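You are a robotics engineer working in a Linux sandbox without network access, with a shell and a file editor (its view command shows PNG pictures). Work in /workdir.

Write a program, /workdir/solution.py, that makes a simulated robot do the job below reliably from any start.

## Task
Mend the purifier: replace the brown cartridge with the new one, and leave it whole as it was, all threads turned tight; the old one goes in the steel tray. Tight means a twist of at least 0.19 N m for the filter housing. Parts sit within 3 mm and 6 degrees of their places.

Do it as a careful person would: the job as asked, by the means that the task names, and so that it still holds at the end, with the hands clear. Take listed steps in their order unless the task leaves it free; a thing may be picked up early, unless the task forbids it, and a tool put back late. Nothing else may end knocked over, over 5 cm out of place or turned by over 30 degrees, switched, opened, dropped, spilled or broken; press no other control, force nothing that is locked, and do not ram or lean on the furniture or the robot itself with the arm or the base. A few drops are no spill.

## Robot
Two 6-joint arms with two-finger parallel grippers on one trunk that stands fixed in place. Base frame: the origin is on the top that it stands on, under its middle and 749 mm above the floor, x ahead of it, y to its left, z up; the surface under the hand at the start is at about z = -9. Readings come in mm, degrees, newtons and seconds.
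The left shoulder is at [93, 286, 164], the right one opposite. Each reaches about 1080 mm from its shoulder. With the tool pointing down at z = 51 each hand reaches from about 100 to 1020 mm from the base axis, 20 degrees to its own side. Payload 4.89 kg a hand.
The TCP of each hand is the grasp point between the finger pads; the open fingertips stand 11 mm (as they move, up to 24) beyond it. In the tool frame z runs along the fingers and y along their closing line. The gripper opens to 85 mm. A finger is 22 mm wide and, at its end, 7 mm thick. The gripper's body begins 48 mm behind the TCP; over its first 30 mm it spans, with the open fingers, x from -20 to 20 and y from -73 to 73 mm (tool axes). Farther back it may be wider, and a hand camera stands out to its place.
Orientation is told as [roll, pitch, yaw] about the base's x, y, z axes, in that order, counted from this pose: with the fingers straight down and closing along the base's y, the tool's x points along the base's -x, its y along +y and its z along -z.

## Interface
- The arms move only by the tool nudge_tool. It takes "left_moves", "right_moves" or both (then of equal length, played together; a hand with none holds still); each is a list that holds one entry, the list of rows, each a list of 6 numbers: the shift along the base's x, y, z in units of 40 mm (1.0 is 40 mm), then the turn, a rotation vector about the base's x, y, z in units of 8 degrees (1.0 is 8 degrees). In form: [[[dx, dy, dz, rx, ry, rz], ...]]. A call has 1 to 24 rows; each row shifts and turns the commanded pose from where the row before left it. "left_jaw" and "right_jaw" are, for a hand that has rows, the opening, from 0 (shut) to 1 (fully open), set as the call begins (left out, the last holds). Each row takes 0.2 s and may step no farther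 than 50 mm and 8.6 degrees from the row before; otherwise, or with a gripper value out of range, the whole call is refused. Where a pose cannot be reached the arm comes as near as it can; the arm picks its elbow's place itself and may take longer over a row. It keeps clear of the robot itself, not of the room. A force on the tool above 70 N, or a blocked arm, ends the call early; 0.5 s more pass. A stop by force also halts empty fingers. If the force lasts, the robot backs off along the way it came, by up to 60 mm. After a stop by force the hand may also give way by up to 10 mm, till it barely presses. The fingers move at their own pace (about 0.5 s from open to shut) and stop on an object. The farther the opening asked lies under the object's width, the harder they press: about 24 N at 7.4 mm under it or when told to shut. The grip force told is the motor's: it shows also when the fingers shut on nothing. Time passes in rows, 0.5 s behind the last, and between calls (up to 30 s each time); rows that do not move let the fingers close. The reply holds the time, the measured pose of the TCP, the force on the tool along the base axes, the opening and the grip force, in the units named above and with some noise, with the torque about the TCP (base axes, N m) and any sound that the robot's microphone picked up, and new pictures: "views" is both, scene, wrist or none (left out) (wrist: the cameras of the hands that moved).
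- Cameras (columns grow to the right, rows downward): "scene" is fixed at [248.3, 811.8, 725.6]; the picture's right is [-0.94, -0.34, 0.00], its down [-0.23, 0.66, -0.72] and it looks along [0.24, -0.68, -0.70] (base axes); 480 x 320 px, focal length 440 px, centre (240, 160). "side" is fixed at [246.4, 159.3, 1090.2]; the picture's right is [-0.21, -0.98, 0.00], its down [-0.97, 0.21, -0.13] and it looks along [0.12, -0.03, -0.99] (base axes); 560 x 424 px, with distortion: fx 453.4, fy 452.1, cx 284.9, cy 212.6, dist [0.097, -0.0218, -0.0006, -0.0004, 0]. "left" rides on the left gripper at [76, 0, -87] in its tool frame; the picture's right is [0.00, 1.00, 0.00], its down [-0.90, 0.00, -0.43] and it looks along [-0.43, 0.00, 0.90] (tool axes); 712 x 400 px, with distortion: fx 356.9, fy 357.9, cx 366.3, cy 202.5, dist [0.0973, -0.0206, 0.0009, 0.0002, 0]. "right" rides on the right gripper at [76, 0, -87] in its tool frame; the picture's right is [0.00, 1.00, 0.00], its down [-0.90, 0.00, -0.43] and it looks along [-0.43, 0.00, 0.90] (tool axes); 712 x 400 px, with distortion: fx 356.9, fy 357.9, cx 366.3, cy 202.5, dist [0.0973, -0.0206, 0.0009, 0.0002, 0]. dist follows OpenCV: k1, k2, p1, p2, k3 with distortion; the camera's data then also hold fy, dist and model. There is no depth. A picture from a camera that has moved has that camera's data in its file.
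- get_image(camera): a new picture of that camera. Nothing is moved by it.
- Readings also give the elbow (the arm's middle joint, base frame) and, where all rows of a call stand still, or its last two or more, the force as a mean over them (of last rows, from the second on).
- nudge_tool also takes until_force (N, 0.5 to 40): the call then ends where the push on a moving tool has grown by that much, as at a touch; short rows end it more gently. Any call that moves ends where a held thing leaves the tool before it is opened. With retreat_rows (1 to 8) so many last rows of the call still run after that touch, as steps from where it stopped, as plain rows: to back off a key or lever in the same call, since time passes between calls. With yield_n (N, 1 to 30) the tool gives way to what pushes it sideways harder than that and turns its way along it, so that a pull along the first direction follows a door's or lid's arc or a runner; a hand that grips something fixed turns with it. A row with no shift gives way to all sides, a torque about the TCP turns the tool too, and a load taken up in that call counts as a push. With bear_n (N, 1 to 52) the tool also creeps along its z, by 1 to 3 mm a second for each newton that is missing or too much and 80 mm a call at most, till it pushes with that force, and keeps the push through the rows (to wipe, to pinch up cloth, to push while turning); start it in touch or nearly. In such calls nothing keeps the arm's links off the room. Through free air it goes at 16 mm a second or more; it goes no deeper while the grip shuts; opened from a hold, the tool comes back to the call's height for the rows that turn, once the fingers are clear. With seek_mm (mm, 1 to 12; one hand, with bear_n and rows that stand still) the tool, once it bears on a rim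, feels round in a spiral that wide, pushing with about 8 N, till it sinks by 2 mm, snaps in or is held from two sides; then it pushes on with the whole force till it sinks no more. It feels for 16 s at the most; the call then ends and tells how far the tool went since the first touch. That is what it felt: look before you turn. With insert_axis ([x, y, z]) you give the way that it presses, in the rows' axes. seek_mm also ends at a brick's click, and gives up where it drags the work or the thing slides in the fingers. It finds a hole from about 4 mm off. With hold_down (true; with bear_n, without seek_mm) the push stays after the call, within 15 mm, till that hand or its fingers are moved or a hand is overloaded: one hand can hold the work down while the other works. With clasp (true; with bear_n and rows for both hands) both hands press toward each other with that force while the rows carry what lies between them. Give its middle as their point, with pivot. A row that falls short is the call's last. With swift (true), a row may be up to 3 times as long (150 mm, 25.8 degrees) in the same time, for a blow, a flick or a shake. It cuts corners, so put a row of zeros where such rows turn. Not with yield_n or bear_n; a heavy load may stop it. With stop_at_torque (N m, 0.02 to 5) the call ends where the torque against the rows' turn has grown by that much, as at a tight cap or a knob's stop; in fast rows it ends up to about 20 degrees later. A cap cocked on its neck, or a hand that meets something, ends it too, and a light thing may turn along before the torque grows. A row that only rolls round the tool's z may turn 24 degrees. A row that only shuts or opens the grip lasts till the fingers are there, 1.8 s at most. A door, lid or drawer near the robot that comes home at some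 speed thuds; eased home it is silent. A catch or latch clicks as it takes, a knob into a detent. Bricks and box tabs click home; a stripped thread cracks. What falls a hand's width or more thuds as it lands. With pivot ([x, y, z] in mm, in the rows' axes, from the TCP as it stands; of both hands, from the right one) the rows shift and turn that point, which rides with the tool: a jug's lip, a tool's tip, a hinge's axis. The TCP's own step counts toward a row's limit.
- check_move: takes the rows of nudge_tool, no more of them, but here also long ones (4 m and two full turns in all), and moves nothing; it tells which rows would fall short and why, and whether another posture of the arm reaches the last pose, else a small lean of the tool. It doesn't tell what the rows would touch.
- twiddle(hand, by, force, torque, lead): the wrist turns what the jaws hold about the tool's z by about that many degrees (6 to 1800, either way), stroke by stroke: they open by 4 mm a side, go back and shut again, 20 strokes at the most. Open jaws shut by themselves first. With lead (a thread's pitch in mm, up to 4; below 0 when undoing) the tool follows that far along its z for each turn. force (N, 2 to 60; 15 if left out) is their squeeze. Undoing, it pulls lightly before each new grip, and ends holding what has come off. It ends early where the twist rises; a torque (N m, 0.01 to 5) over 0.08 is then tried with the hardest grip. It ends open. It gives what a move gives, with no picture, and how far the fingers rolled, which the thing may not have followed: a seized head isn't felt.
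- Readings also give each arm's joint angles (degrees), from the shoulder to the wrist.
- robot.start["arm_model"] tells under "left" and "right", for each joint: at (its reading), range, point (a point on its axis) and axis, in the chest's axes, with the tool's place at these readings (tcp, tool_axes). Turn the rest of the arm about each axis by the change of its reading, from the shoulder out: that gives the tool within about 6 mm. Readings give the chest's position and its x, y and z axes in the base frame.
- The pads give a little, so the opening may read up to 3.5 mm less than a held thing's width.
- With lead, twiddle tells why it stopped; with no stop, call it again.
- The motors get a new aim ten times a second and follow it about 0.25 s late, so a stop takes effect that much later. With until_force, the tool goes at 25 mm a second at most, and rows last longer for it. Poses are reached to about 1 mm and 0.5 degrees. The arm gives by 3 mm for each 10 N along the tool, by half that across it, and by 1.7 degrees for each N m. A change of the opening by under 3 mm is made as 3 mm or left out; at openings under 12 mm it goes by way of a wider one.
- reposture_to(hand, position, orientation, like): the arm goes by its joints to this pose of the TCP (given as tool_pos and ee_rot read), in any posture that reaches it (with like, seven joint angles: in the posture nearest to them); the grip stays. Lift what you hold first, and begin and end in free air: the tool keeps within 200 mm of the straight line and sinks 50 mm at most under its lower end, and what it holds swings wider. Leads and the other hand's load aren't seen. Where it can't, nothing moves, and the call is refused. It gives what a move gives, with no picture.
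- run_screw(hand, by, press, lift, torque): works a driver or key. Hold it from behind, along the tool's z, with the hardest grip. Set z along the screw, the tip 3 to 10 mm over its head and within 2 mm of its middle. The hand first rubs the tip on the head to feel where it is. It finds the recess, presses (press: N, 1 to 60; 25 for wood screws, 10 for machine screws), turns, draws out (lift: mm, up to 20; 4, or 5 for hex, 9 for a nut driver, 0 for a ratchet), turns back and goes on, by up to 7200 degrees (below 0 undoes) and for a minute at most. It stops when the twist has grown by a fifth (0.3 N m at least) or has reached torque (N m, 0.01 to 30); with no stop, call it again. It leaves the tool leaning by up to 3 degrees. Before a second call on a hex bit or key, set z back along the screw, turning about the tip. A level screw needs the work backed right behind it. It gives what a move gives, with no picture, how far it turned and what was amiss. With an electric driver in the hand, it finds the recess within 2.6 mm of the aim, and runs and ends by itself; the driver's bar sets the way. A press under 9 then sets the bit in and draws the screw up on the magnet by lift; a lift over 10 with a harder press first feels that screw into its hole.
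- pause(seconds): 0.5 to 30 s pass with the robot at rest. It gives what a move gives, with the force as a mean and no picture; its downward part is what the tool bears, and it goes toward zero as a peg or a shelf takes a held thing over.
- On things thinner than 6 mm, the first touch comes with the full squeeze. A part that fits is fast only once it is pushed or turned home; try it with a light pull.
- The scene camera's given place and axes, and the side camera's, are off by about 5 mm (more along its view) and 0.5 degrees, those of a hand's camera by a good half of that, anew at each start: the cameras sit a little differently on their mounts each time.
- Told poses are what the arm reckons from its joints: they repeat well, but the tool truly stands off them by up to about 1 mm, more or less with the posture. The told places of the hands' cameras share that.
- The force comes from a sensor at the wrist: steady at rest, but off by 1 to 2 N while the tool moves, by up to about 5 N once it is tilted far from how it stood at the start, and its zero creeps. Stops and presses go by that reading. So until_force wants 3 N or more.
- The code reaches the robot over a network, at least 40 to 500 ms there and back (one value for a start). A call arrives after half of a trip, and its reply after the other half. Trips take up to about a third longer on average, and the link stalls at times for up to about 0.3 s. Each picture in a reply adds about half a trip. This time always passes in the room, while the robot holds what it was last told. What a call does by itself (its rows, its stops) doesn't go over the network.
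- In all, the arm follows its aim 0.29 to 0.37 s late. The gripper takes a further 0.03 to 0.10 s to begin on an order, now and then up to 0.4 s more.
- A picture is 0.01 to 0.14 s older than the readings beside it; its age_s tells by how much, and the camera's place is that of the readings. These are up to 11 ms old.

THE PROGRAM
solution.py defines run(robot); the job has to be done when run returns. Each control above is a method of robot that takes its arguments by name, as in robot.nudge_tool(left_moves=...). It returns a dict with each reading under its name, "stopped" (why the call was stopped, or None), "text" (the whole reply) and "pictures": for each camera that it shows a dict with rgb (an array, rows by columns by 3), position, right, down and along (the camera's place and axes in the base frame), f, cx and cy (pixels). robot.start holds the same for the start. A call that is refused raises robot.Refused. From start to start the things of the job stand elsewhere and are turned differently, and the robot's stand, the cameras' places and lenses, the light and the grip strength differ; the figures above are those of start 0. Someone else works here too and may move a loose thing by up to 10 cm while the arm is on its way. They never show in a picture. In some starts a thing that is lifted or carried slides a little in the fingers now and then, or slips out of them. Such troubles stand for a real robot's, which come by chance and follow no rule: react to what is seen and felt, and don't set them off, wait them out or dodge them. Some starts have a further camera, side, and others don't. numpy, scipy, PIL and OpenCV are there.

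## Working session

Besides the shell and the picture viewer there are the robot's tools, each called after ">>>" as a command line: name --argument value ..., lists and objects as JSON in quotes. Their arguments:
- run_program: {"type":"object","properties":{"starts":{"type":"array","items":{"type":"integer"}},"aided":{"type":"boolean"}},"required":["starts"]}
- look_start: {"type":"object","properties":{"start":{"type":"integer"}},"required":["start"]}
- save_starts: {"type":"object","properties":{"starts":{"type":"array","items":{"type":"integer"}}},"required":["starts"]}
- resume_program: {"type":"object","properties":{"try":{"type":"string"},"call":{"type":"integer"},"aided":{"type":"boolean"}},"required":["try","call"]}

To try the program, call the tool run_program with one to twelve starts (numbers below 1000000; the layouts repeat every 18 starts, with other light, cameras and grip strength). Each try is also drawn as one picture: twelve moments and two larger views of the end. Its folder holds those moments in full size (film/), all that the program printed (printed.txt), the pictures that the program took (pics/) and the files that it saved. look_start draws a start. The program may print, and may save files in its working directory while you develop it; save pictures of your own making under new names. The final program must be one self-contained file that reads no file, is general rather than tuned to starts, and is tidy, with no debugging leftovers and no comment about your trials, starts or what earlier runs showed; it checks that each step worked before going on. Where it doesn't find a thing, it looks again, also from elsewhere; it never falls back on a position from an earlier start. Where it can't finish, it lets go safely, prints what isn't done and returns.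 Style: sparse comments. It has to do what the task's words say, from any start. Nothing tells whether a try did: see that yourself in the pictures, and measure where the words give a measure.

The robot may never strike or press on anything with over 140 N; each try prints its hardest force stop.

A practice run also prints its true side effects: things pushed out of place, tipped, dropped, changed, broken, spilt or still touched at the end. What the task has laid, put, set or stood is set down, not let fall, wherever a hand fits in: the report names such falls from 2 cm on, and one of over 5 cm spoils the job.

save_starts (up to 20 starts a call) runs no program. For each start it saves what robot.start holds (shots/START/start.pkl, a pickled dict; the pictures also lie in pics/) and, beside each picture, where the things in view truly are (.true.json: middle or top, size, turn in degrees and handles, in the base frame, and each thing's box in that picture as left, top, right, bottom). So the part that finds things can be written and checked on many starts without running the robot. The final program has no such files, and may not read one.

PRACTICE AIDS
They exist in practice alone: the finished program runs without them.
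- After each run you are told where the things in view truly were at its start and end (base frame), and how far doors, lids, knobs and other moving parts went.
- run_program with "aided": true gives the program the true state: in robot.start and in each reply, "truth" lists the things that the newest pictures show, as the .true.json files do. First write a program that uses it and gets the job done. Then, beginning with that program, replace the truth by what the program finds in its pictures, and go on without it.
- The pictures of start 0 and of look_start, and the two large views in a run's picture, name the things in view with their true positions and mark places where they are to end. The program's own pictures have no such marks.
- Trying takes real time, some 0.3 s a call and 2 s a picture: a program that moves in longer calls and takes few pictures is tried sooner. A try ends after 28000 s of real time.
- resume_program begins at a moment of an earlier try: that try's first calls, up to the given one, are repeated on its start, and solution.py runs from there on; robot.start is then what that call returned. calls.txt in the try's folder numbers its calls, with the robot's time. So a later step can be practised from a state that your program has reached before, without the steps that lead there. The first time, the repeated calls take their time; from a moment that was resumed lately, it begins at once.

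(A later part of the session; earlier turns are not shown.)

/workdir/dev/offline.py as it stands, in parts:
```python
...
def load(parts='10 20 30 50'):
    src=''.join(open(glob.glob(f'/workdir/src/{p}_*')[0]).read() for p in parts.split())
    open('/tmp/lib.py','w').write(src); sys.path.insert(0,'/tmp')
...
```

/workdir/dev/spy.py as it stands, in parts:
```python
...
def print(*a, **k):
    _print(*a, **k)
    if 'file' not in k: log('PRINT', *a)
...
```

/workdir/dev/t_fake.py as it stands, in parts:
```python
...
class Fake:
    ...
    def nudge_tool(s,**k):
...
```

>>> run_program --starts '[133,259,205,78,89,88,87,76,75,81,85,74]' --aided true

```text
start 133: the program ran to its end; ended at 630 s after 286 calls; force stops 0; side effects: none; picture: runs/025_start133/film.png
truly, at the start (base frame, mm): purifier base middle [251.0, 51.0, 92.0], turned -69.0 degrees; new cartridge middle [193.0, 472.0, 18.0], turned 28.0 degrees; carbon block middle [258.0, 33.0, 84.0], turned -69.0 degrees; guard cage middle [224.0, 121.0, 88.0], turned -69.0 degrees; guard cage middle [258.0, 33.0, 88.0], turned -69.0 degrees; locking bar middle [241.0, 77.0, 163.0], turned -69.0 degrees; filter housing middle [224.0, 121.0, 98.0], turned -69.0 degrees; filter housing middle [258.0, 33.0, 98.0], turned -69.0 degrees; brown cartridge middle [224.0, 121.0, 84.0], turned -69.0 degrees; scrap top [256.0, -213.0, 3.0], turned -42.0 degrees; purifier leaflet middle [492.0, 202.0, 132.0], turned -76.0 degrees; peg stand middle [210.0, 364.0, 12.0], turned -63.0 degrees
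truly, at the end (base frame, mm): purifier base middle [251.0, 53.0, 92.0], turned -69.0 degrees; new cartridge middle [224.0, 123.0, 84.0], turned -114.0 degrees; carbon block middle [258.0, 34.0, 84.0], turned -69.0 degrees; guard cage middle [225.0, 123.0, 88.0], turned -70.0 degrees; guard cage middle [258.0, 34.0, 88.0], turned -69.0 degrees; locking bar middle [242.0, 79.0, 163.0], turned -69.0 degrees; filter housing middle [224.0, 123.0, 98.0], turned -47.0 degrees; filter housing middle [258.0, 34.0, 98.0], turned -69.0 degrees; brown cartridge middle [272.0, -197.0, 45.0], turned -150.0 degrees; scrap top [256.0, -213.0, 3.0], turned -42.0 degrees; purifier leaflet middle [492.0, 202.0, 132.0], turned -76.0 degrees
The cartridge is replaced and the purifier is closed.

start 259: the program ran to its end; ended at 233 s after 102 calls; force stops 0; side effects: none; picture: runs/025_start259/film.png
truly, at the start (base frame, mm): purifier base middle [251.0, 51.0, 93.0], turned -69.0 degrees; new cartridge middle [160.0, 454.0, 18.0], turned -152.0 degrees; carbon block middle [258.0, 33.0, 85.0], turned -69.0 degrees; guard cage middle [224.0, 121.0, 89.0], turned -69.0 degrees; guard cage middle [258.0, 33.0, 89.0], turned -69.0 degrees; locking bar middle [241.0, 77.0, 164.0], turned -69.0 degrees; filter housing middle [224.0, 121.0, 98.0], turned -69.0 degrees; filter housing middle [258.0, 33.0, 98.0], turned -69.0 degrees; brown cartridge middle [224.0, 121.0, 85.0], turned -69.0 degrees; scrap top [256.0, -213.0, 4.0], turned -42.0 degrees; steel tray middle [256.0, -213.0, 20.0], turned -42.0 degrees; purifier leaflet middle [492.0, 202.0, 132.0], turned -76.0 degrees; peg stand middle [210.0, 364.0, 13.0], turned -63.0 degrees
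truly, at the end (base frame, mm): purifier base middle [251.0, 51.0, 93.0], turned -69.0 degrees; new cartridge middle [161.0, 454.0, 18.0], turned -152.0 degrees; carbon block middle [258.0, 33.0, 85.0], turned -69.0 degrees; guard cage middle [224.0, 121.0, 89.0], turned -69.0 degrees; guard cage middle [258.0, 33.0, 89.0], turned -69.0 degrees; locking bar middle [241.0, 77.0, 164.0], turned -69.0 degrees; filter housing middle [224.0, 121.0, 98.0], turned -69.0 degrees; filter housing middle [258.0, 33.0, 98.0], turned -69.0 degrees; brown cartridge middle [224.0, 121.0, 85.0], turned -69.0 degrees; scrap top [256.0, -213.0, 4.0], turned -42.0 degrees; purifier leaflet middle [492.0, 202.0, 132.0], turned -76.0 degrees
Trying to stand the new cartridge up: the new lies where no hand can stand it up
Trying to stand the new cartridge up: the new lies where no hand can stand it up
Trying to stand the new cartridge up: the new lies where no hand can stand it up
Trying to stand the new cartridge up: the new lies where no hand can stand it up
Trying to stand the new cartridge up: the new lies where no hand can stand it up
Not done: stand the new cartridge up, take the locking bar off, unscrew the housing, draw the stopper, take the cage off, put the brown cartridge in the tray, put the new cartridge in, put the cage back, press the stopper home, screw the housing tight, put the locking bar back, take the hands away

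start 205: the program ran to its end; ended at 369 s after 155 calls; force stops 0; side effects: none; picture: runs/025_start205/film.png
truly, at the start (base frame, mm): purifier base middle [251.0, 51.0, 87.0], turned -69.0 degrees; new cartridge middle [225.0, 406.0, 48.0], turned -11.0 degrees; carbon block middle [258.0, 33.0, 79.0], turned -69.0 degrees; guard cage middle [224.0, 121.0, 83.0], turned -69.0 degrees; guard cage middle [258.0, 33.0, 83.0], turned -69.0 degrees; locking bar middle [241.0, 77.0, 158.0], turned -69.0 degrees; filter housing middle [224.0, 121.0, 92.0], turned -69.0 degrees; filter housing middle [258.0, 33.0, 92.0], turned -69.0 degrees; brown cartridge middle [224.0, 121.0, 79.0], turned -69.0 degrees; scrap top [256.0, -213.0, -2.0], turned -42.0 degrees; purifier leaflet middle [492.0, 202.0, 127.0], turned -76.0 degrees
truly, at the end (base frame, mm): purifier base middle [268.0, 20.0, 87.0], turned -64.0 degrees; new cartridge middle [225.0, 406.0, 48.0], turned -11.0 degrees; carbon block middle [276.0, 3.0, 79.0], turned -64.0 degrees; guard cage middle [234.0, 88.0, 83.0], turned -64.0 degrees; guard cage middle [276.0, 3.0, 83.0], turned -64.0 degrees; locking bar middle [141.0, -41.0, 10.0], turned -90.0 degrees; filter housing middle [235.0, 87.0, 100.0], turned 142.0 degrees; filter housing middle [276.0, 2.0, 92.0], turned -64.0 degrees; brown cartridge middle [234.0, 88.0, 79.0], turned -64.0 degrees; scrap top [256.0, -213.0, -2.0], turned -42.0 degrees; purifier leaflet middle [492.0, 202.0, 127.0], turned -76.0 degrees
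Trying to unscrew the housing: the housing is not in the fingers
Trying to unscrew the housing: the housing is not in the fingers
Trying to draw the stopper: the cage is not where it was
Trying to draw the stopper: the cage is nowhere to be seen
Trying to draw the stopper: the cage is nowhere to be seen
Trying to draw the stopper: the cage is nowhere to be seen
Trying to draw the stopper: the cage is nowhere to be seen
Not done: draw the stopper, take the cage off, put the brown cartridge in the tray, put the new cartridge in, put the cage back, press the stopper home, screw the housing tight, put the locking bar back, take the hands away

start 78: the program ran to its end; ended at 704 s after 282 calls; force stops 0; side effects: none; picture: runs/025_start78/film.png
truly, at the start (base frame, mm): purifier base middle [271.0, 19.0, 92.0], turned -102.0 degrees; new cartridge middle [198.0, 248.0, 17.0], turned 131.0 degrees; carbon block middle [267.0, 0.0, 84.0], turned -102.0 degrees; guard cage middle [288.0, 92.0, 88.0], turned -102.0 degrees; guard cage middle [267.0, 0.0, 88.0], turned -102.0 degrees; locking bar middle [277.0, 46.0, 163.0], turned -102.0 degrees; filter housing middle [288.0, 92.0, 97.0], turned -102.0 degrees; filter housing middle [267.0, 0.0, 97.0], turned -102.0 degrees; brown cartridge middle [288.0, 92.0, 84.0], turned -102.0 degrees; scrap top [174.0, -256.0, 3.0], turned -118.0 degrees; purifier leaflet middle [480.0, -138.0, 132.0], turned -87.0 degrees; peg stand middle [309.0, 315.0, 12.0], turned -112.0 degrees
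truly, at the end (base frame, mm): purifier base middle [272.0, 21.0, 92.0], turned -102.0 degrees; new cartridge middle [288.0, 94.0, 84.0], turned -59.0 degrees; carbon block middle [267.0, 1.0, 84.0], turned -102.0 degrees; guard cage middle [289.0, 94.0, 88.0], turned -102.0 degrees; guard cage middle [267.0, 1.0, 88.0], turned -103.0 degrees; locking bar middle [277.0, 48.0, 163.0], turned -103.0 degrees; filter housing middle [288.0, 94.0, 97.0], turned -108.0 degrees; filter housing middle [267.0, 1.0, 97.0], turned -102.0 degrees; brown cartridge middle [208.0, -239.0, 44.0], turned 1.0 degrees; scrap top [174.0, -256.0, 3.0], turned -118.0 degrees; purifier leaflet middle [480.0, -138.0, 132.0], turned -87.0 degrees; peg stand middle [309.0, 315.0, 12.0], turned -112.0 degrees
The cartridge is replaced and the purifier is closed.

start 89: the program ran to its end; ended at 756 s after 299 calls; force stops 0; side effects: none; picture: runs/025_start89/film.png
truly, at the start (base frame, mm): purifier base middle [264.0, 209.0, 86.0], turned -80.0 degrees; new cartridge middle [215.0, 534.0, 12.0], turned -125.0 degrees; carbon block middle [268.0, 190.0, 79.0], turned -80.0 degrees; guard cage middle [252.0, 283.0, 83.0], turned -80.0 degrees; guard cage middle [268.0, 190.0, 83.0], turned -80.0 degrees; locking bar middle [260.0, 236.0, 157.0], turned -80.0 degrees; filter housing middle [252.0, 283.0, 92.0], turned -80.0 degrees; filter housing middle [268.0, 190.0, 92.0], turned -80.0 degrees; brown cartridge middle [252.0, 283.0, 79.0], turned -80.0 degrees; scrap top [286.0, -119.0, -2.0], turned -119.0 degrees; purifier leaflet middle [586.0, 74.0, 126.0], turned -81.0 degrees; peg stand middle [321.0, 447.0, 7.0], turned -88.0 degrees; steel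 tray middle [286.0, -119.0, 14.0], turned -119.0 degrees
truly, at the end (base frame, mm): purifier base middle [264.0, 210.0, 86.0], turned -80.0 degrees; new cartridge middle [251.0, 284.0, 79.0], turned -35.0 degrees; carbon block middle [267.0, 190.0, 79.0], turned -80.0 degrees; guard cage middle [251.0, 283.0, 83.0], turned -79.0 degrees; guard cage middle [267.0, 190.0, 83.0], turned -80.0 degrees; locking bar middle [259.0, 238.0, 157.0], turned -80.0 degrees; filter housing middle [251.0, 284.0, 92.0], turned -95.0 degrees; filter housing middle [267.0, 190.0, 92.0], turned -80.0 degrees; brown cartridge middle [285.0, -119.0, 39.0], turned -58.0 degrees; scrap top [286.0, -119.0, -2.0], turned -119.0 degrees; peg stand middle [321.0, 447.0, 7.0], turned -88.0 degrees
Trying to stand the new cartridge up: the new is not in the fingers
The cartridge is replaced and the purifier is closed.

start 88: the program ran to its end; ended at 608 s after 273 calls; force stops 0; side effects: none; picture: runs/025_start88/film.png
truly, at the start (base frame, mm): purifier base middle [276.0, 199.0, 92.0], turned -52.0 degrees; new cartridge middle [356.0, 434.0, 53.0], turned 161.0 degrees; carbon block middle [289.0, 183.0, 84.0], turned -52.0 degrees; guard cage middle [230.0, 257.0, 88.0], turned -52.0 degrees; guard cage middle [289.0, 183.0, 88.0], turned -52.0 degrees; locking bar middle [259.0, 220.0, 163.0], turned -52.0 degrees; filter housing middle [230.0, 257.0, 97.0], turned -52.0 degrees; filter housing middle [289.0, 183.0, 97.0], turned -52.0 degrees; brown cartridge middle [230.0, 257.0, 84.0], turned -52.0 degrees; scrap top [269.0, -185.0, 3.0], turned -89.0 degrees; purifier leaflet middle [536.0, 83.0, 132.0], turned -84.0 degrees; peg stand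 middle [312.0, 420.0, 12.0], turned -104.0 degrees
truly, at the end (base frame, mm): purifier base middle [276.0, 202.0, 92.0], turned -50.0 degrees; new cartridge middle [228.0, 260.0, 84.0], turned 54.0 degrees; carbon block middle [289.0, 186.0, 84.0], turned -50.0 degrees; guard cage middle [228.0, 258.0, 88.0], turned -36.0 degrees; guard cage middle [289.0, 186.0, 88.0], turned -50.0 degrees; locking bar middle [258.0, 223.0, 163.0], turned -50.0 degrees; filter housing middle [228.0, 259.0, 97.0], turned -130.0 degrees; filter housing middle [289.0, 186.0, 97.0], turned -50.0 degrees; brown cartridge middle [270.0, -187.0, 45.0], turned -82.0 degrees; scrap top [269.0, -185.0, 3.0], turned -89.0 degrees; peg stand middle [312.0, 420.0, 12.0], turned -104.0 degrees
Trying to unscrew the housing: the housing does not come free
The cartridge is replaced and the purifier is closed.

start 87: the program ran to its end; ended at 592 s after 242 calls; force stops 0; side effects: none; picture: runs/025_start87/film.png
truly, at the start (base frame, mm): purifier base middle [297.0, 32.0, 93.0], turned -151.0 degrees; new cartridge middle [403.0, 270.0, 53.0], turned -4.0 degrees; carbon block middle [279.0, 23.0, 85.0], turned -151.0 degrees; guard cage middle [362.0, 69.0, 89.0], turned -151.0 degrees; guard cage middle [279.0, 23.0, 89.0], turned -151.0 degrees; locking bar middle [321.0, 46.0, 163.0], turned -151.0 degrees; filter housing middle [362.0, 69.0, 98.0], turned -151.0 degrees; filter housing middle [279.0, 23.0, 98.0], turned -151.0 degrees; brown cartridge middle [362.0, 69.0, 85.0], turned -151.0 degrees; scrap top [184.0, -267.0, 4.0], turned -69.0 degrees; purifier leaflet middle [549.0, -43.0, 132.0], turned -104.0 degrees; peg stand middle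 [440.0, 259.0, 13.0], turned -78.0 degrees
truly, at the end (base frame, mm): purifier base middle [297.0, 33.0, 93.0], turned -150.0 degrees; new cartridge middle [363.0, 70.0, 85.0], turned -5.0 degrees; carbon block middle [280.0, 23.0, 85.0], turned -150.0 degrees; guard cage middle [363.0, 70.0, 89.0], turned -151.0 degrees; guard cage middle [280.0, 23.0, 89.0], turned -150.0 degrees; locking bar middle [321.0, 46.0, 163.0], turned -151.0 degrees; filter housing middle [362.0, 70.0, 98.0], turned -67.0 degrees; filter housing middle [280.0, 23.0, 98.0], turned -150.0 degrees; brown cartridge middle [193.0, -230.0, 45.0], turned -120.0 degrees; scrap top [184.0, -267.0, 4.0], turned -69.0 degrees; peg stand middle [440.0, 259.0, 13.0], turned -78.0 degrees
The cartridge is replaced and the purifier is closed.

start 76: the program ran to its end; ended at 685 s after 276 calls; force stops 0; side effects: none; picture: runs/025_start76/film.png
truly, at the start (base frame, mm): purifier base middle [318.0, 14.0, 88.0], turned -115.0 degrees; new cartridge middle [268.0, 454.0, 14.0], turned -18.0 degrees; carbon block middle [309.0, -5.0, 80.0], turned -115.0 degrees; guard cage middle [349.0, 82.0, 84.0], turned -115.0 degrees; guard cage middle [309.0, -5.0, 84.0], turned -115.0 degrees; locking bar middle [329.0, 38.0, 159.0], turned -115.0 degrees; filter housing middle [349.0, 82.0, 93.0], turned -115.0 degrees; filter housing middle [309.0, -5.0, 93.0], turned -115.0 degrees; brown cartridge middle [349.0, 82.0, 80.0], turned -115.0 degrees; scrap top [251.0, -293.0, -1.0], turned -119.0 degrees; purifier leaflet middle [553.0, -55.0, 128.0], turned -86.0 degrees; peg stand middle [356.0, 292.0, 8.0], turned -113.0 degrees
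truly, at the end (base frame, mm): purifier base middle [317.0, 14.0, 88.0], turned -115.0 degrees; new cartridge middle [349.0, 82.0, 80.0], turned -158.0 degrees; carbon block middle [309.0, -4.0, 80.0], turned -115.0 degrees; guard cage middle [350.0, 82.0, 84.0], turned -115.0 degrees; guard cage middle [309.0, -4.0, 84.0], turned -115.0 degrees; locking bar middle [329.0, 39.0, 159.0], turned -115.0 degrees; filter housing middle [349.0, 82.0, 93.0], turned -120.0 degrees; filter housing middle [309.0, -4.0, 93.0], turned -115.0 degrees; brown cartridge middle [270.0, -305.0, 41.0], turned 150.0 degrees; scrap top [251.0, -293.0, -1.0], turned -119.0 degrees; peg stand middle [356.0, 292.0, 8.0], turned -113.0 degrees
The cartridge is replaced and the purifier is closed.

start 75: the program ran to its end; ended at 673 s after 314 calls; force stops 0; side effects: none; picture: runs/025_start75/film.png
truly, at the start (base frame, mm): purifier base middle [279.0, 186.0, 83.0], turned -99.0 degrees; new cartridge middle [358.0, 367.0, 9.0], turned 42.0 degrees; carbon block middle [276.0, 166.0, 75.0], turned -99.0 degrees; guard cage middle [290.0, 260.0, 79.0], turned -99.0 degrees; guard cage middle [276.0, 166.0, 79.0], turned -99.0 degrees; locking bar middle [283.0, 213.0, 154.0], turned -99.0 degrees; filter housing middle [290.0, 260.0, 89.0], turned -99.0 degrees; filter housing middle [276.0, 166.0, 89.0], turned -99.0 degrees; brown cartridge middle [290.0, 260.0, 75.0], turned -99.0 degrees; scrap top [398.0, -145.0, -6.0], turned -119.0 degrees; peg stand middle [286.0, 474.0, 3.0], turned -108.0 degrees; steel tray middle [398.0, -145.0, 10.0], turned -119.0 degrees
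truly, at the end (base frame, mm): purifier base middle [279.0, 186.0, 83.0], turned -99.0 degrees; new cartridge middle [290.0, 260.0, 75.0], turned 96.0 degrees; carbon block middle [276.0, 166.0, 75.0], turned -99.0 degrees; guard cage middle [290.0, 260.0, 79.0], turned -98.0 degrees; guard cage middle [276.0, 166.0, 79.0], turned -99.0 degrees; locking bar middle [283.0, 213.0, 154.0], turned -99.0 degrees; filter housing middle [290.0, 260.0, 89.0], turned -15.0 degrees; filter housing middle [276.0, 166.0, 89.0], turned -99.0 degrees; brown cartridge middle [398.0, -147.0, 36.0], turned -90.0 degrees; scrap top [398.0, -145.0, -6.0], turned -119.0 degrees; purifier leaflet middle [569.0, 184.0, 123.0], turned -79.0 degrees
The cartridge is replaced and the purifier is closed.

start 81: the program ran to its end; ended at 681 s after 290 calls; force stops 0; side effects: none; picture: runs/025_start81/film.png
truly, at the start (base frame, mm): purifier base middle [214.0, 94.0, 88.0], turned -127.0 degrees; new cartridge middle [259.0, 297.0, 14.0], turned -58.0 degrees; carbon block middle [202.0, 78.0, 80.0], turned -127.0 degrees; guard cage middle [259.0, 155.0, 84.0], turned -127.0 degrees; guard cage middle [202.0, 78.0, 84.0], turned -127.0 degrees; locking bar middle [230.0, 117.0, 159.0], turned -127.0 degrees; filter housing middle [259.0, 155.0, 93.0], turned -127.0 degrees; filter housing middle [202.0, 78.0, 93.0], turned -127.0 degrees; brown cartridge middle [259.0, 155.0, 80.0], turned -127.0 degrees; scrap top [301.0, -197.0, -1.0], turned -76.0 degrees; purifier leaflet middle [540.0, 176.0, 128.0], turned -83.0 degrees; steel tray middle [301.0, -197.0, 15.0], turned -76.0 degrees
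truly, at the end (base frame, mm): purifier base middle [213.0, 95.0, 88.0], turned -126.0 degrees; new cartridge middle [258.0, 156.0, 80.0], turned 68.0 degrees; carbon block middle [202.0, 79.0, 80.0], turned -126.0 degrees; guard cage middle [258.0, 155.0, 84.0], turned -125.0 degrees; guard cage middle [202.0, 79.0, 84.0], turned -126.0 degrees; locking bar middle [230.0, 117.0, 159.0], turned -126.0 degrees; filter housing middle [258.0, 155.0, 93.0], turned -37.0 degrees; filter housing middle [202.0, 79.0, 93.0], turned -126.0 degrees; brown cartridge middle [302.0, -197.0, 41.0], turned -89.0 degrees; scrap top [301.0, -197.0, -1.0], turned -76.0 degrees; purifier leaflet middle [540.0, 176.0, 128.0], turned -83.0 degrees; peg stand middle [334.0, 397.0, 8.0], turned -86.0 degrees
Trying to put the locking bar back: the bar is not where it was
The cartridge is replaced and the purifier is closed.

start 85: the program ran to its end; ended at 563 s after 244 calls; force stops 0; side effects: none; picture: runs/025_start85/film.png
truly, at the start (base frame, mm): purifier base middle [218.0, -23.0, 85.0], turned -137.0 degrees; new cartridge middle [383.0, 255.0, 45.0], turned -110.0 degrees; carbon block middle [203.0, -36.0, 77.0], turned -137.0 degrees; guard cage middle [273.0, 28.0, 81.0], turned -137.0 degrees; guard cage middle [203.0, -36.0, 81.0], turned -137.0 degrees; locking bar middle [238.0, -4.0, 155.0], turned -137.0 degrees; filter housing middle [273.0, 28.0, 90.0], turned -137.0 degrees; filter housing middle [203.0, -36.0, 90.0], turned -137.0 degrees; brown cartridge middle [273.0, 28.0, 77.0], turned -137.0 degrees; scrap top [245.0, -358.0, -4.0], turned -138.0 degrees; purifier leaflet middle [526.0, -123.0, 124.0], turned -104.0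 degrees; steel tray middle [245.0, -358.0, 12.0], turned -138.0 degrees; peg stand middle [391.0, 284.0, 5.0], turned -91.0 degrees
truly, at the end (base frame, mm): purifier base middle [217.0, -22.0, 85.0], turned -137.0 degrees; new cartridge middle [272.0, 30.0, 77.0], turned 146.0 degrees; carbon block middle [203.0, -36.0, 77.0], turned -137.0 degrees; guard cage middle [272.0, 29.0, 81.0], turned -129.0 degrees; guard cage middle [203.0, -36.0, 81.0], turned -137.0 degrees; locking bar middle [238.0, -3.0, 155.0], turned -137.0 degrees; filter housing middle [272.0, 30.0, 90.0], turned -25.0 degrees; filter housing middle [203.0, -36.0, 90.0], turned -137.0 degrees; brown cartridge middle [270.0, -337.0, 37.0], turned -175.0 degrees; scrap top [245.0, -358.0, -4.0], turned -138.0 degrees; peg stand middle [391.0, 285.0, 5.0], turned -91.0 degrees; purifier leaflet middle [526.0, -123.0, 124.0], turned -104.0 degrees
The cartridge is replaced and the purifier is closed.

start 74: the program ran to its end; ended at 576 s after 258 calls; force stops 0; side effects: none; picture: runs/025_start74/film.png
truly, at the start (base frame, mm): purifier base middle [270.0, 115.0, 84.0], turned -55.0 degrees; new cartridge middle [371.0, 389.0, 44.0], turned 109.0 degrees; carbon block middle [282.0, 98.0, 76.0], turned -55.0 degrees; guard cage middle [227.0, 176.0, 80.0], turned -55.0 degrees; guard cage middle [282.0, 98.0, 80.0], turned -55.0 degrees; locking bar middle [255.0, 137.0, 154.0], turned -55.0 degrees; filter housing middle [227.0, 176.0, 89.0], turned -55.0 degrees; filter housing middle [282.0, 98.0, 89.0], turned -55.0 degrees; brown cartridge middle [227.0, 176.0, 76.0], turned -55.0 degrees; scrap top [347.0, -154.0, -5.0], turned -66.0 degrees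; purifier leaflet middle [571.0, 52.0, 123.0], turned -95.0 degrees; peg stand middle [336.0, 398.0, 4.0], turned -76.0 degrees; steel tray middle [347.0, -154.0, 11.0], turned -66.0 degrees
truly, at the end (base frame, mm): purifier base middle [270.0, 115.0, 84.0], turned -55.0 degrees; new cartridge middle [226.0, 175.0, 76.0], turned 53.0 degrees; carbon block middle [281.0, 98.0, 76.0], turned -55.0 degrees; guard cage middle [226.0, 175.0, 80.0], turned -53.0 degrees; guard cage middle [281.0, 98.0, 80.0], turned -55.0 degrees; locking bar middle [254.0, 137.0, 154.0], turned -55.0 degrees; filter housing middle [226.0, 176.0, 89.0], turned -6.0 degrees; filter housing middle [281.0, 98.0, 89.0], turned -55.0 degrees; brown cartridge middle [348.0, -154.0, 36.0], turned -89.0 degrees; scrap top [347.0, -154.0, -5.0], turned -66.0 degrees; peg stand middle [336.0, 398.0, 4.0], turned -76.0 degrees
The cartridge is replaced and the purifier is closed.
```

```bash
cd /workdir; for r in 205 88; do echo == $r; sed -n '/STEP unscrew/,/STEP draw/p' runs/025_start$r/log.txt | cut -c1-150; done; echo == 89; sed -n '/STEP stand/,/STEP take the lock/p' runs/025_start89/log.txt | cut -c1-150
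```

```text
== 205
 125.4 STEP unscrew the housing
 129.6  confirm v13 l housing 0.79 [-0.5  0.1  0. ] err [-0.7  0.7  0.7] 
 135.0  confirm v14 l housing 0.69 [ 0.4 -0.4  0. ] err [-0.3  0.3  0.7] 
 137.1   close housing 56.1 28.8 [ 0.4 -0.5  0.5] 
 142.3   close housing 55.1 28.4 [0.6 1.6 0.3] 
 145.8   stroke [320.   0.] [223.8 121.2 140.9] [ 0.  -0.1  0.4] -0.06
 147.2   touch unscrew [ 0.1 -0.1 -4.5] [ 0.2 -0.1 -1. ] True
 154.7   close housing 56.1 28.3 [0.3 0.4 0.8] 
 158.2   stroke [320.   0.] [223.2 121.5 142.3] [-0.3  0.2 -2.6] -0.06
 159.5   touch unscrew [-0.4  0.2 -5.4] [-1.   0.5 -0.1] True
 167.3   close housing 55.1 28.7 [-0.6  0.4  0.7] 
 170.8   stroke [320.   0.] [223.9 120.8 145.1] [ 0.2 -0.1 -3.1] -0.05
 172.4   touch unscrew [ 0.2 -0.5 -4.8] [-0.4 -0.2 -1.2] True
 179.9   close housing 55.1 29.5 [-1.1 -2.6  0.8] 
 183.4   stroke [321.   0.] [223.3 121.3 147.6] [ 0.1 -0.6 -0.8] -0.01
 191.8   TEXT stopped in row 21 (left hand): the held thing left the tool; the commanded pose is now the measured one
 191.8   touch lift [ -0.5   0.2 -30.8] [-0.2 -0.4  0.2] True
 191.8 PRINT Trying to unscrew the housing: the housing is not in the fingers
 213.4  search housing 0.58 [220.7 122.4  26.2] tilt 0 err [-2.3  1.4 -7.3]  5s
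 223.4  confirm v20 l housing 0.56 [ 0.5  0.8 -0. ] err [-1.8  2.1 -7.3] 
 228.8  confirm v21 l housing 0.57 [ 5.  -1.5  0. ] err [ 3.3  0.7 -7.3] 
 230.9   close housing 55.8 29.0 [-3.3 -4.   1.3] 
 236.5   close housing 56.1 29.5 [-2. -5.  1.] 
 242.9   TEXT stopped in row 14 (left hand): the held thing left the tool; the commanded pose is now the measured one
 242.9   stroke [320.   1.] [224.9 125.3 141.2] [-1.7  0.3 -0.1] -0.05
 253.5 PRINT Trying to unscrew the housing: the housing is not in the fingers
 272.3  search housing 0.64 [235.2  85.2  24.5] tilt 0 err [ 0.2 -1.8 -9. ]  7s
 272.3 STEP draw the stopper
== 88
 124.2 STEP unscrew the housing
 127.4  confirm v13 l housing 0.81 [-0.1  0.3 -0. ] err [-0.1  0.9  0.9] 
 132.8  confirm v14 l housing 0.85 [-0.1 -0.3 -0.1] err [-0.2  0.6  0.9] 
 135.4   close housing 55.9 43.6 [0.9 0.9 1.7] 
 140.4   close housing 55.9 44.0 [0.  0.9 1.1] 
 143.9   stroke [321.   0.] [230.4 256.7 146. ] [ 5.1 -3.2 -3.9] -0.04
 144.9   touch unscrew [ 0.7 -0.9 -4.6] [-1.4  0.3  2.6] True
 152.8   close housing 55.1 43.0 [ 0.1 -5.9  1.1] 
 156.4   stroke [320.   0.] [229.2 258.6 148.7] [ 3.7 -3.8 -2.8] -0.04
 157.2   touch unscrew [-0.6  1.  -4.1] [-1.4 -0.7  2.4] True
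 165.1   close housing 55.1 43.6 [-0.3  3.2  1.2] 
 168.6   stroke [320.   0.] [229.7 257.9 149.1] [-1.6  3.1 -3.3] -0.04
 169.5   touch unscrew [-0.1  0.3 -6. ] [ 0.   0.3 -0.5] True
 177.8   close housing 55.9 43.5 [-1.7  4.9  3. ] 
 181.3   stroke [320.   0.] [229.8 256.9 153.4] [-0.2  2.1 -1. ] 0.0
 186.2   touch lift [   0.3   -0.7 -129.9] [-0.1  0.  -0.8] True
 187.1 PRINT Trying to unscrew the housing: the housing does not come free
 203.2  confirm v15 l housing 0.80 [-1.5  0.9 -0. ] err [-0.6  1.5  2.2] 
 208.6  confirm v16 l housing 0.78 [-0.5  0.6 -0.1] err [-1.1  2.1  2. ] 
 210.7   close housing 55.1 44.0 [-0.2  0.5  0.2] 
 215.7   close housing 55.5 44.2 [ 0.  -0.8  1.2] 
 219.2   stroke [320.   0.] [228.1 259.6 154.8] [-0.3 -0.1 -1.2] 0.01
 239.9  held v17 housing 0.82 [  3.2   1.9 113.3] [-1.2 -0.8] open 55.5 err [-0.   0.7  1.5] 0.1s
 245.9   touch set_down [ 0.2 -0.1 12.9] [-0.5  0.   0.5] True
 249.4  confirm v18 l housing 0.85 [ 1.5 -0.6  0. ] err [0.5 0.4 0.3] 
 249.4 STEP draw the stopper
== 89
  67.8 STEP stand the new cartridge up
 112.9  confirm v9 l new 0.76 [-0.3 -0.4 -0. ] err [-0.1 -1.3  1.6] 
 119.2  confirm v10 l new 0.67 [ 0.2  0.3 -0.1] err [ 0.2 -0.8  1.5] 
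 122.0   close new 36.9 38.9 [ 0.2 -0.8  0.4] 
 124.7   TEXT stopped in row 10 (left hand): the held thing left the tool; the commanded pose is now the measured one
 124.7   touch lift [ -8.7   6.8 -21.1] [-0.2 -1.1  0.1] True
 124.7 PRINT Trying to stand the new cartridge up: the new is not in the fingers
 149.9  search new 0.79 [218.  577.4  13.6] tilt 90 err [0.6 0.6 0.6]  11s
 175.5  confirm v16 l new 0.74 [-0.2 -0.8 -0.1] err [ 0.5 -0.2  0.5] 
 182.0  confirm v17 l new 0.73 [-0.2  0.2 -0.2] err [0.4 0.3 0.3] 
 184.8   close new 36.9 38.9 [-0.1 -1.1  0.6] 
 194.5  held v18 new 0.69 [35.4  0.3 52.4] [-36.5  -0.1] open 36.9 err [0.7 2.9 1.7] 1.0s
 202.0   touch set_down [ 0.1 -0.3 14.1] [1.2 0.1 0.6] True
 206.3  confirm v19 l new 0.77 [ 1.3  3.4 -0.3] err [-0.7  1.4  0.7] 
 206.3 STEP take the locking bar off
```

```bash
cd /workdir && grep -nE " (19[01]|2[345][0-9])\.[0-9]" runs/025_start205/calls.txt | cut -c1-260 | head -30; python3 - <<'E'
import pickle,glob
for f in sorted(glob.glob('/workdir/runs/025_start205/v*.pkl'))[13:27]:
    d=pickle.load(open(f,'rb')); print(f[-8:],d['hand'][0],d['pose']['p'].round(),[(t['name'][:3],t['centre'],t['yaw'],t['tilt']) for t in d['truth'] if t['name'] in('purifier base','filter housing')][:2])
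E
```

```text
70:70 191.8 s nudge_tool
91:91 230.9 s nudge_tool
92:92 232.4 s nudge_tool
93:93 233.3 s nudge_tool
94:94 235.4 s nudge_tool
95:95 236.5 s nudge_tool
96:96 242.9 s nudge_tool
97:97 245.4 s nudge_tool
98:98 246.7 s nudge_tool
99:99 252.2 s nudge_tool
100:100 253.5 s nudge_tool
101:101 258.7 s nudge_tool
102:102 259.6 s nudge_tool
v014.pkl l [223. 122. 139.] [('pur', [251.0, 51.0, 87.0], -69.0, 0), ('fil', [224.0, 121.0, 92.0], -69.0, 0)]
v015.pkl l [609. 350. 400.] [('pur', [251.0, 51.0, 87.0], -69.0, 0), ('fil', [223.0, 121.0, 100.0], 136.0, 0)]
v016.pkl l [421. 370. 400.] [('pur', [251.0, 51.0, 87.0], -69.0, 0), ('fil', [223.0, 121.0, 100.0], 136.0, 0)]
v017.pkl r [ 439. -160.  400.] [('pur', [251.0, 51.0, 87.0], -69.0, 0), ('fil', [223.0, 121.0, 100.0], 136.0, 0)]
v018.pkl r [ 421. -360.  400.] [('pur', [251.0, 51.0, 87.0], -69.0, 0), ('fil', [223.0, 121.0, 100.0], 136.0, 0)]
v019.pkl l [420.  80. 400.] [('pur', [251.0, 51.0, 87.0], -69.0, 0), ('fil', [223.0, 121.0, 100.0], 136.0, 0)]
v020.pkl l [221. 122. 208.] [('pur', [251.0, 51.0, 87.0], -69.0, 0), ('fil', [223.0, 121.0, 100.0], 136.0, 0)]
v021.pkl l [221. 123. 138.] [('pur', [251.0, 51.0, 87.0], -69.0, 0), ('fil', [223.0, 121.0, 100.0], 136.0, 0)]
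v022.pkl l [510. 459. 422.] [('pur', [268.0, 20.0, 87.0], -64.0, 0), ('fil', [235.0, 87.0, 100.0], 142.0, 0)]
v023.pkl l [320. 480. 419.] [('pur', [268.0, 20.0, 87.0], -64.0, 0), ('fil', [235.0, 87.0, 100.0], 142.0, 0)]
v024.pkl r [340. -50. 421.] [('pur', [268.0, 20.0, 87.0], -64.0, 0), ('fil', [235.0, 87.0, 100.0], 142.0, 0)]
v025.pkl r [ 320. -250.  419.] [('pur', [268.0, 20.0, 87.0], -64.0, 0), ('fil', [235.0, 87.0, 100.0], 142.0, 0)]
v026.pkl l [319. 191. 420.] [('pur', [268.0, 20.0, 87.0], -64.0, 0), ('fil', [235.0, 87.0, 100.0], 142.0, 0)]
v027.pkl l [224. 122. 192.] [('pur', [268.0, 20.0, 87.0], -64.0, 0), ('fil', [235.0, 87.0, 100.0], 142.0, 0)]
```

View /workdir/runs/025_start205/film.png

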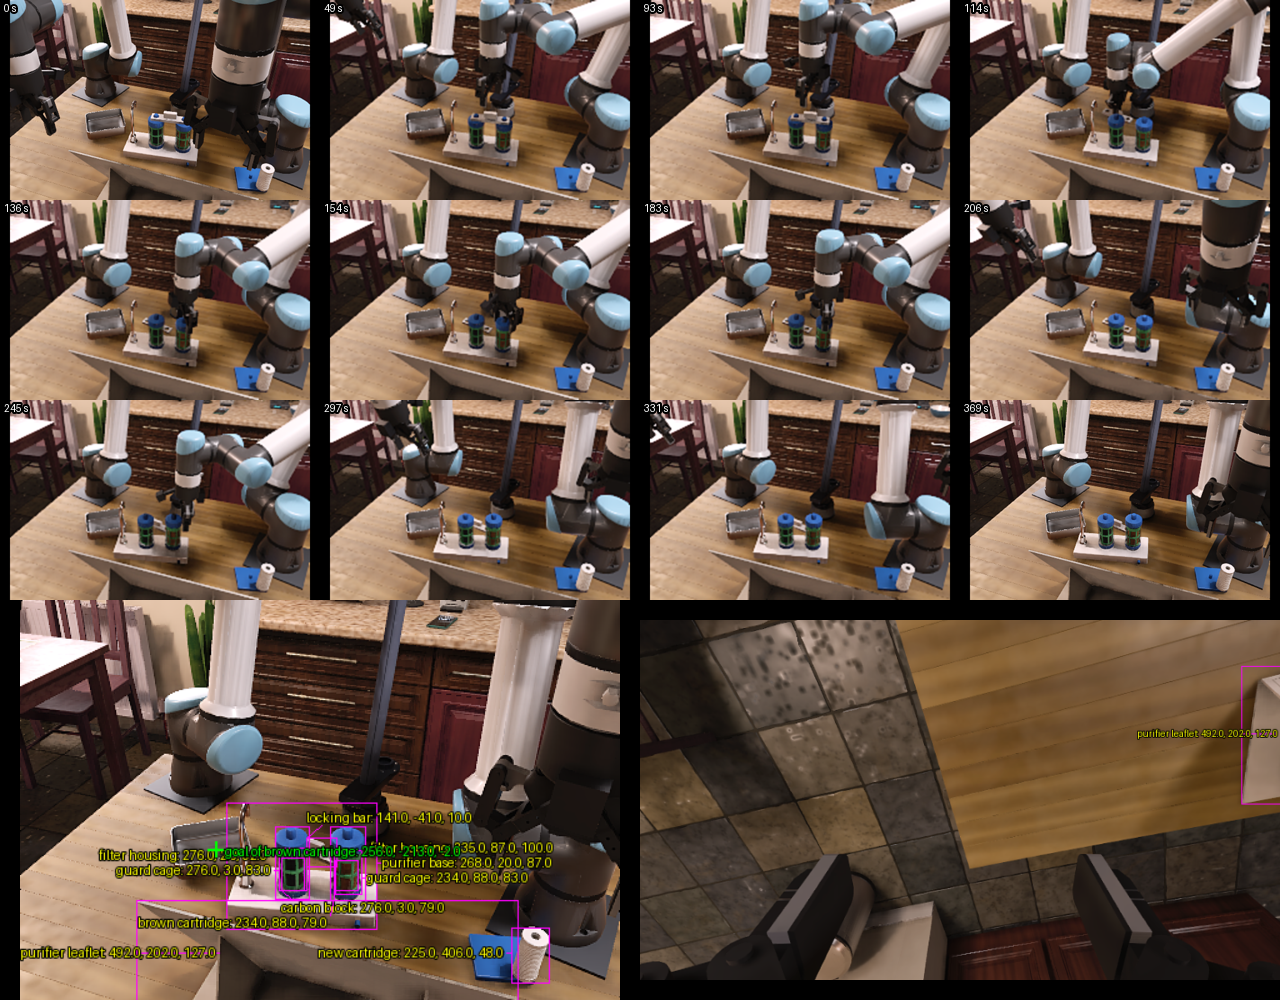

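```bash
cd /workdir && cat > solution.py <<'E'
import numpy as np
def run(robot):
    def show(r):
        print(round(r['clock'],1),r['left_tool_pos'],r['left_ee_rot'],r['left_wrist_force'],r['left_wrist_torque'][2],r['left_opening'],r['left_gripper_force'],r['left_joint angles'][-1],[(t['centre'],t['yaw'],t['tilt']) for t in r['truth'] if t['name'] in('purifier base','filter housing')][:2],r['stopped'])
    r=robot.nudge_tool(left_moves=[[[0]*6]],views='wrist'); show(r)
    for i in range(7):
        r=robot.nudge_tool(left_moves=[[[0,0,.16/40,0,0,22.86/8]]*2],stop_at_torque=1.2,views='wrist'); show(r)
E
```

```text
(no output)
```

>>> resume_program --try "025_start205" --call 95 --aided true

```text
start 205: the program ran to its end; ended at 245 s after 8 calls; force stops 0; side effects: wf housing0 is still touched; picture: runs/026_start205/film.png
truly, at the start (base frame, mm): purifier base middle [251.0, 51.0, 87.0], turned -69.0 degrees; new cartridge middle [225.0, 406.0, 48.0], turned -11.0 degrees; carbon block middle [258.0, 33.0, 79.0], turned -69.0 degrees; guard cage middle [224.0, 121.0, 83.0], turned -69.0 degrees; guard cage middle [258.0, 33.0, 83.0], turned -69.0 degrees; locking bar middle [241.0, 77.0, 158.0], turned -69.0 degrees; filter housing middle [224.0, 121.0, 92.0], turned -69.0 degrees; filter housing middle [258.0, 33.0, 92.0], turned -69.0 degrees; brown cartridge middle [224.0, 121.0, 79.0], turned -69.0 degrees; scrap top [256.0, -213.0, -2.0], turned -42.0 degrees; purifier leaflet middle [492.0, 202.0, 127.0], turned -76.0 degrees
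truly, at the end (base frame, mm): purifier base middle [257.0, 51.0, 88.0], turned -65.0 degrees; new cartridge middle [225.0, 406.0, 48.0], turned -11.0 degrees; carbon block middle [265.0, 34.0, 80.0], turned -66.0 degrees; guard cage middle [227.0, 120.0, 84.0], turned -65.0 degrees; guard cage middle [265.0, 34.0, 84.0], turned -66.0 degrees; locking bar middle [141.0, -41.0, 10.0], turned -90.0 degrees; filter housing middle [226.0, 119.0, 101.0], turned 141.0 degrees; filter housing middle [265.0, 33.0, 93.0], turned -65.0 degrees; brown cartridge middle [226.0, 120.0, 80.0], turned -65.0 degrees; scrap top [256.0, -213.0, -2.0], turned -42.0 degrees; purifier leaflet middle [492.0, 202.0, 127.0], turned -76.0 degrees; peg stand middle [210.0, 364.0, 7.0], turned -63.0 degrees; steel tray middle [256.0, -213.0, 14.0], turned -42.0 degrees
237.4 [226.9, 121.2, 139.0] [0.4, 0.2, 162.0] [-1.9, -5.5, 1.3] 0.02 56.1 29.3 -160.5 [([251.0, 52.0, 87.0], -69.0, 0), ([224.0, 122.0, 100.0], 135.0, 0)] None
238.6 [227.3, 123.7, 138.4] [0.0, 0.1, -153.1] [0.2, 3.0, 0.5] -0.68 55.1 28.0 -115.7 [([251.0, 52.0, 87.0], -69.0, 0), ([224.0, 122.0, 100.0], 137.0, 0)] None
239.7 [224.6, 125.9, 137.6] [-0.2, 0.4, -107.9] [-10.4, 12.8, 1.7] -0.93 55.8 28.5 -70.3 [([250.0, 50.0, 87.0], -68.0, 0), ([222.0, 120.0, 100.0], 138.0, 0)] None
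240.9 [224.5, 121.4, 138.6] [-0.8, 0.5, -61.6] [-10.5, -4.2, -0.1] -0.58 55.8 28.7 -24.0 [([254.0, 49.0, 88.0], -67.0, 1), ([225.0, 119.0, 101.0], 139.0, 1)] None
242.0 [225.6, 120.3, 139.0] [-0.6, 0.3, -16.6] [-5.7, -9.9, -0.2] -0.89 55.8 28.8 20.9 [([255.0, 50.0, 88.0], -67.0, 1), ([226.0, 120.0, 101.0], 139.0, 1)] None
243.1 [227.2, 121.9, 139.9] [-0.1, -0.1, 29.5] [-0.4, -3.3, 0.0] -0.7 55.1 29.0 67.2 [([255.0, 51.0, 87.0], -66.0, 0), ([224.0, 120.0, 100.0], 140.0, 0)] None
244.3 [225.3, 125.5, 139.8] [0.1, -0.2, 75.2] [-5.0, 10.2, -0.4] -0.94 55.8 29.2 112.7 [([255.0, 51.0, 87.0], -66.0, 0), ([224.0, 119.0, 100.0], 140.0, 0)] None
245.4 [224.1, 122.7, 140.1] [0.6, -0.4, 121.4] [-11.2, -0.6, 0.9] -0.64 55.1 28.3 158.9 [([257.0, 51.0, 88.0], -65.0, 1), ([226.0, 119.0, 101.0], 141.0, 1)] None
```

```bash
cd /workdir && cat > solution.py <<'E'
import numpy as np
def run(robot):
    def show(w,r):
        print(w,r['left_tool_pos'],r['left_wrist_force'],r['left_wrist_torque'][2],r['left_gripper_force'],r['left_joint angles'][-1],[(t['centre'],t['yaw'],t['tilt']) for t in r['truth'] if t['name'] in('purifier base','filter housing')][:2],(r['stopped'] or '')[:60],[l for l in r['text'].split('\n') if 'sound' in l or 'heard' in l])
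    def N(w,rows,**k): show(w,robot.nudge_tool(left_moves=[rows],views='wrist',**k))
    robot.nudge_tool(left_moves=[[[0]*6]],left_jaw=.85)
    N('centre',[[-3.9/40,0,7/40,0,0,0]]+[[0,0,0,0,0,2.5]]*8)
    N('close',[[0]*6],left_jaw=.5)
    N('pull',[[0,0,.5/40,0,0,0]]*12,until_force=4)
    N('rest',[[0]*6]*2)
    for i in range(3): N('cw',[[0,0,-.15/40,0,0,-1]]*4,stop_at_torque=.4)
    for i in range(5): N('ccw',[[0,0,.06/40,0,0,1]]*6,stop_at_torque=.4)
    N('pull',[[0,0,.5/40,0,0,0]]*12,until_force=4)
E
```

```text
(no output)
```

>>> resume_program --try "025_start205" --call 95 --aided true

```text
start 205: the program ran to its end; ended at 262 s after 14 calls; force stops 0; side effects: wf housing0 is still touched; picture: runs/027_start205/film.png
truly, at the start (base frame, mm): purifier base middle [251.0, 51.0, 87.0], turned -69.0 degrees; new cartridge middle [225.0, 406.0, 48.0], turned -11.0 degrees; carbon block middle [258.0, 33.0, 79.0], turned -69.0 degrees; guard cage middle [224.0, 121.0, 83.0], turned -69.0 degrees; guard cage middle [258.0, 33.0, 83.0], turned -69.0 degrees; locking bar middle [241.0, 77.0, 158.0], turned -69.0 degrees; filter housing middle [224.0, 121.0, 92.0], turned -69.0 degrees; filter housing middle [258.0, 33.0, 92.0], turned -69.0 degrees; brown cartridge middle [224.0, 121.0, 79.0], turned -69.0 degrees; scrap top [256.0, -213.0, -2.0], turned -42.0 degrees; purifier leaflet middle [492.0, 202.0, 127.0], turned -76.0 degrees
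truly, at the end (base frame, mm): purifier base middle [251.0, 52.0, 87.0], turned -69.0 degrees; new cartridge middle [225.0, 406.0, 48.0], turned -11.0 degrees; carbon block middle [258.0, 33.0, 79.0], turned -69.0 degrees; guard cage middle [223.0, 122.0, 83.0], turned -69.0 degrees; guard cage middle [258.0, 33.0, 83.0], turned -69.0 degrees; locking bar middle [141.0, -41.0, 10.0], turned -90.0 degrees; filter housing middle [224.0, 123.0, 108.0], turned -81.0 degrees; filter housing middle [258.0, 33.0, 92.0], turned -69.0 degrees; brown cartridge middle [223.0, 122.0, 79.0], turned -69.0 degrees; scrap top [256.0, -213.0, -2.0], turned -42.0 degrees; purifier leaflet middle [492.0, 202.0, 127.0], turned -76.0 degrees; peg stand middle [210.0, 364.0, 7.0], turned -63.0 degrees; steel tray middle [256.0, -213.0, 14.0], turned -42.0 degrees
centre [223.4, 122.8, 145.2] [0.2, -0.3, -0.6] -0.02 0.0 0.5 [([251.0, 52.0, 87.0], -69.0, 0), ([224.0, 122.0, 100.0], 135.0, 0)]  []
close [223.2, 122.8, 145.5] [-0.3, -0.3, 0.7] 0.0 28.9 0.4 [([251.0, 52.0, 87.0], -69.0, 0), ([224.0, 122.0, 100.0], 135.0, 0)]  []
pull [223.2, 122.8, 145.5] [0.3, 0.1, -0.2] 0.01 29.2 0.4 [([251.0, 52.0, 87.0], -69.0, 0), ([224.0, 122.0, 100.0], 135.0, 0)] stopped in row 6 (left hand): the force on the tool changed  []
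rest [223.2, 122.8, 145.5] [0.4, -0.3, -0.2] 0.01 28.3 0.4 [([251.0, 52.0, 87.0], -69.0, 0), ([224.0, 122.0, 100.0], 135.0, 0)]  []
cw [223.6, 123.1, 145.2] [0.4, 0.2, 0.1] 0.05 28.7 -31.6 [([251.0, 52.0, 87.0], -69.0, 0), ([224.0, 122.0, 100.0], 103.0, 0)]  []
cw [223.9, 123.1, 145.0] [3.7, 1.9, -0.1] 0.04 28.6 -63.9 [([251.0, 52.0, 87.0], -69.0, 0), ([224.0, 122.0, 99.0], 71.0, 0)]  []
cw [224.4, 122.9, 144.8] [3.0, 2.6, 2.3] 0.05 28.6 -95.9 [([251.0, 52.0, 87.0], -69.0, 0), ([224.0, 122.0, 99.0], 39.0, 0)]  []
ccw [223.7, 123.1, 145.1] [0.5, 0.3, 0.1] -0.05 28.8 -48.1 [([251.0, 52.0, 87.0], -69.0, 0), ([224.0, 122.0, 100.0], 87.0, 0)]  []
ccw [223.1, 122.7, 145.3] [-0.1, -0.2, 0.2] -0.01 29.0 0.5 [([251.0, 52.0, 87.0], -69.0, 0), ([224.0, 122.0, 100.0], 135.0, 0)]  []
ccw [223.0, 122.5, 145.5] [0.0, -0.2, -0.2] 0.01 28.8 48.3 [([251.0, 52.0, 87.0], -69.0, 0), ([224.0, 122.0, 100.0], -177.0, 0)]  []
ccw [222.9, 122.3, 146.0] [0.1, -0.3, -0.3] 0.0 29.1 96.4 [([251.0, 52.0, 87.0], -69.0, 0), ([224.0, 123.0, 101.0], -129.0, 0)]  []
ccw [223.2, 122.1, 147.2] [1.2, -1.5, -1.2] 0.0 28.7 144.3 [([251.0, 52.0, 87.0], -69.0, 0), ([223.0, 122.0, 102.0], -81.0, 0)]  []
pull [223.3, 122.4, 153.0] [-0.4, -0.2, -1.4] -0.02 28.8 144.2 [([251.0, 52.0, 87.0], -69.0, 0), ([223.0, 123.0, 107.0], -81.0, 0)]  []
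```

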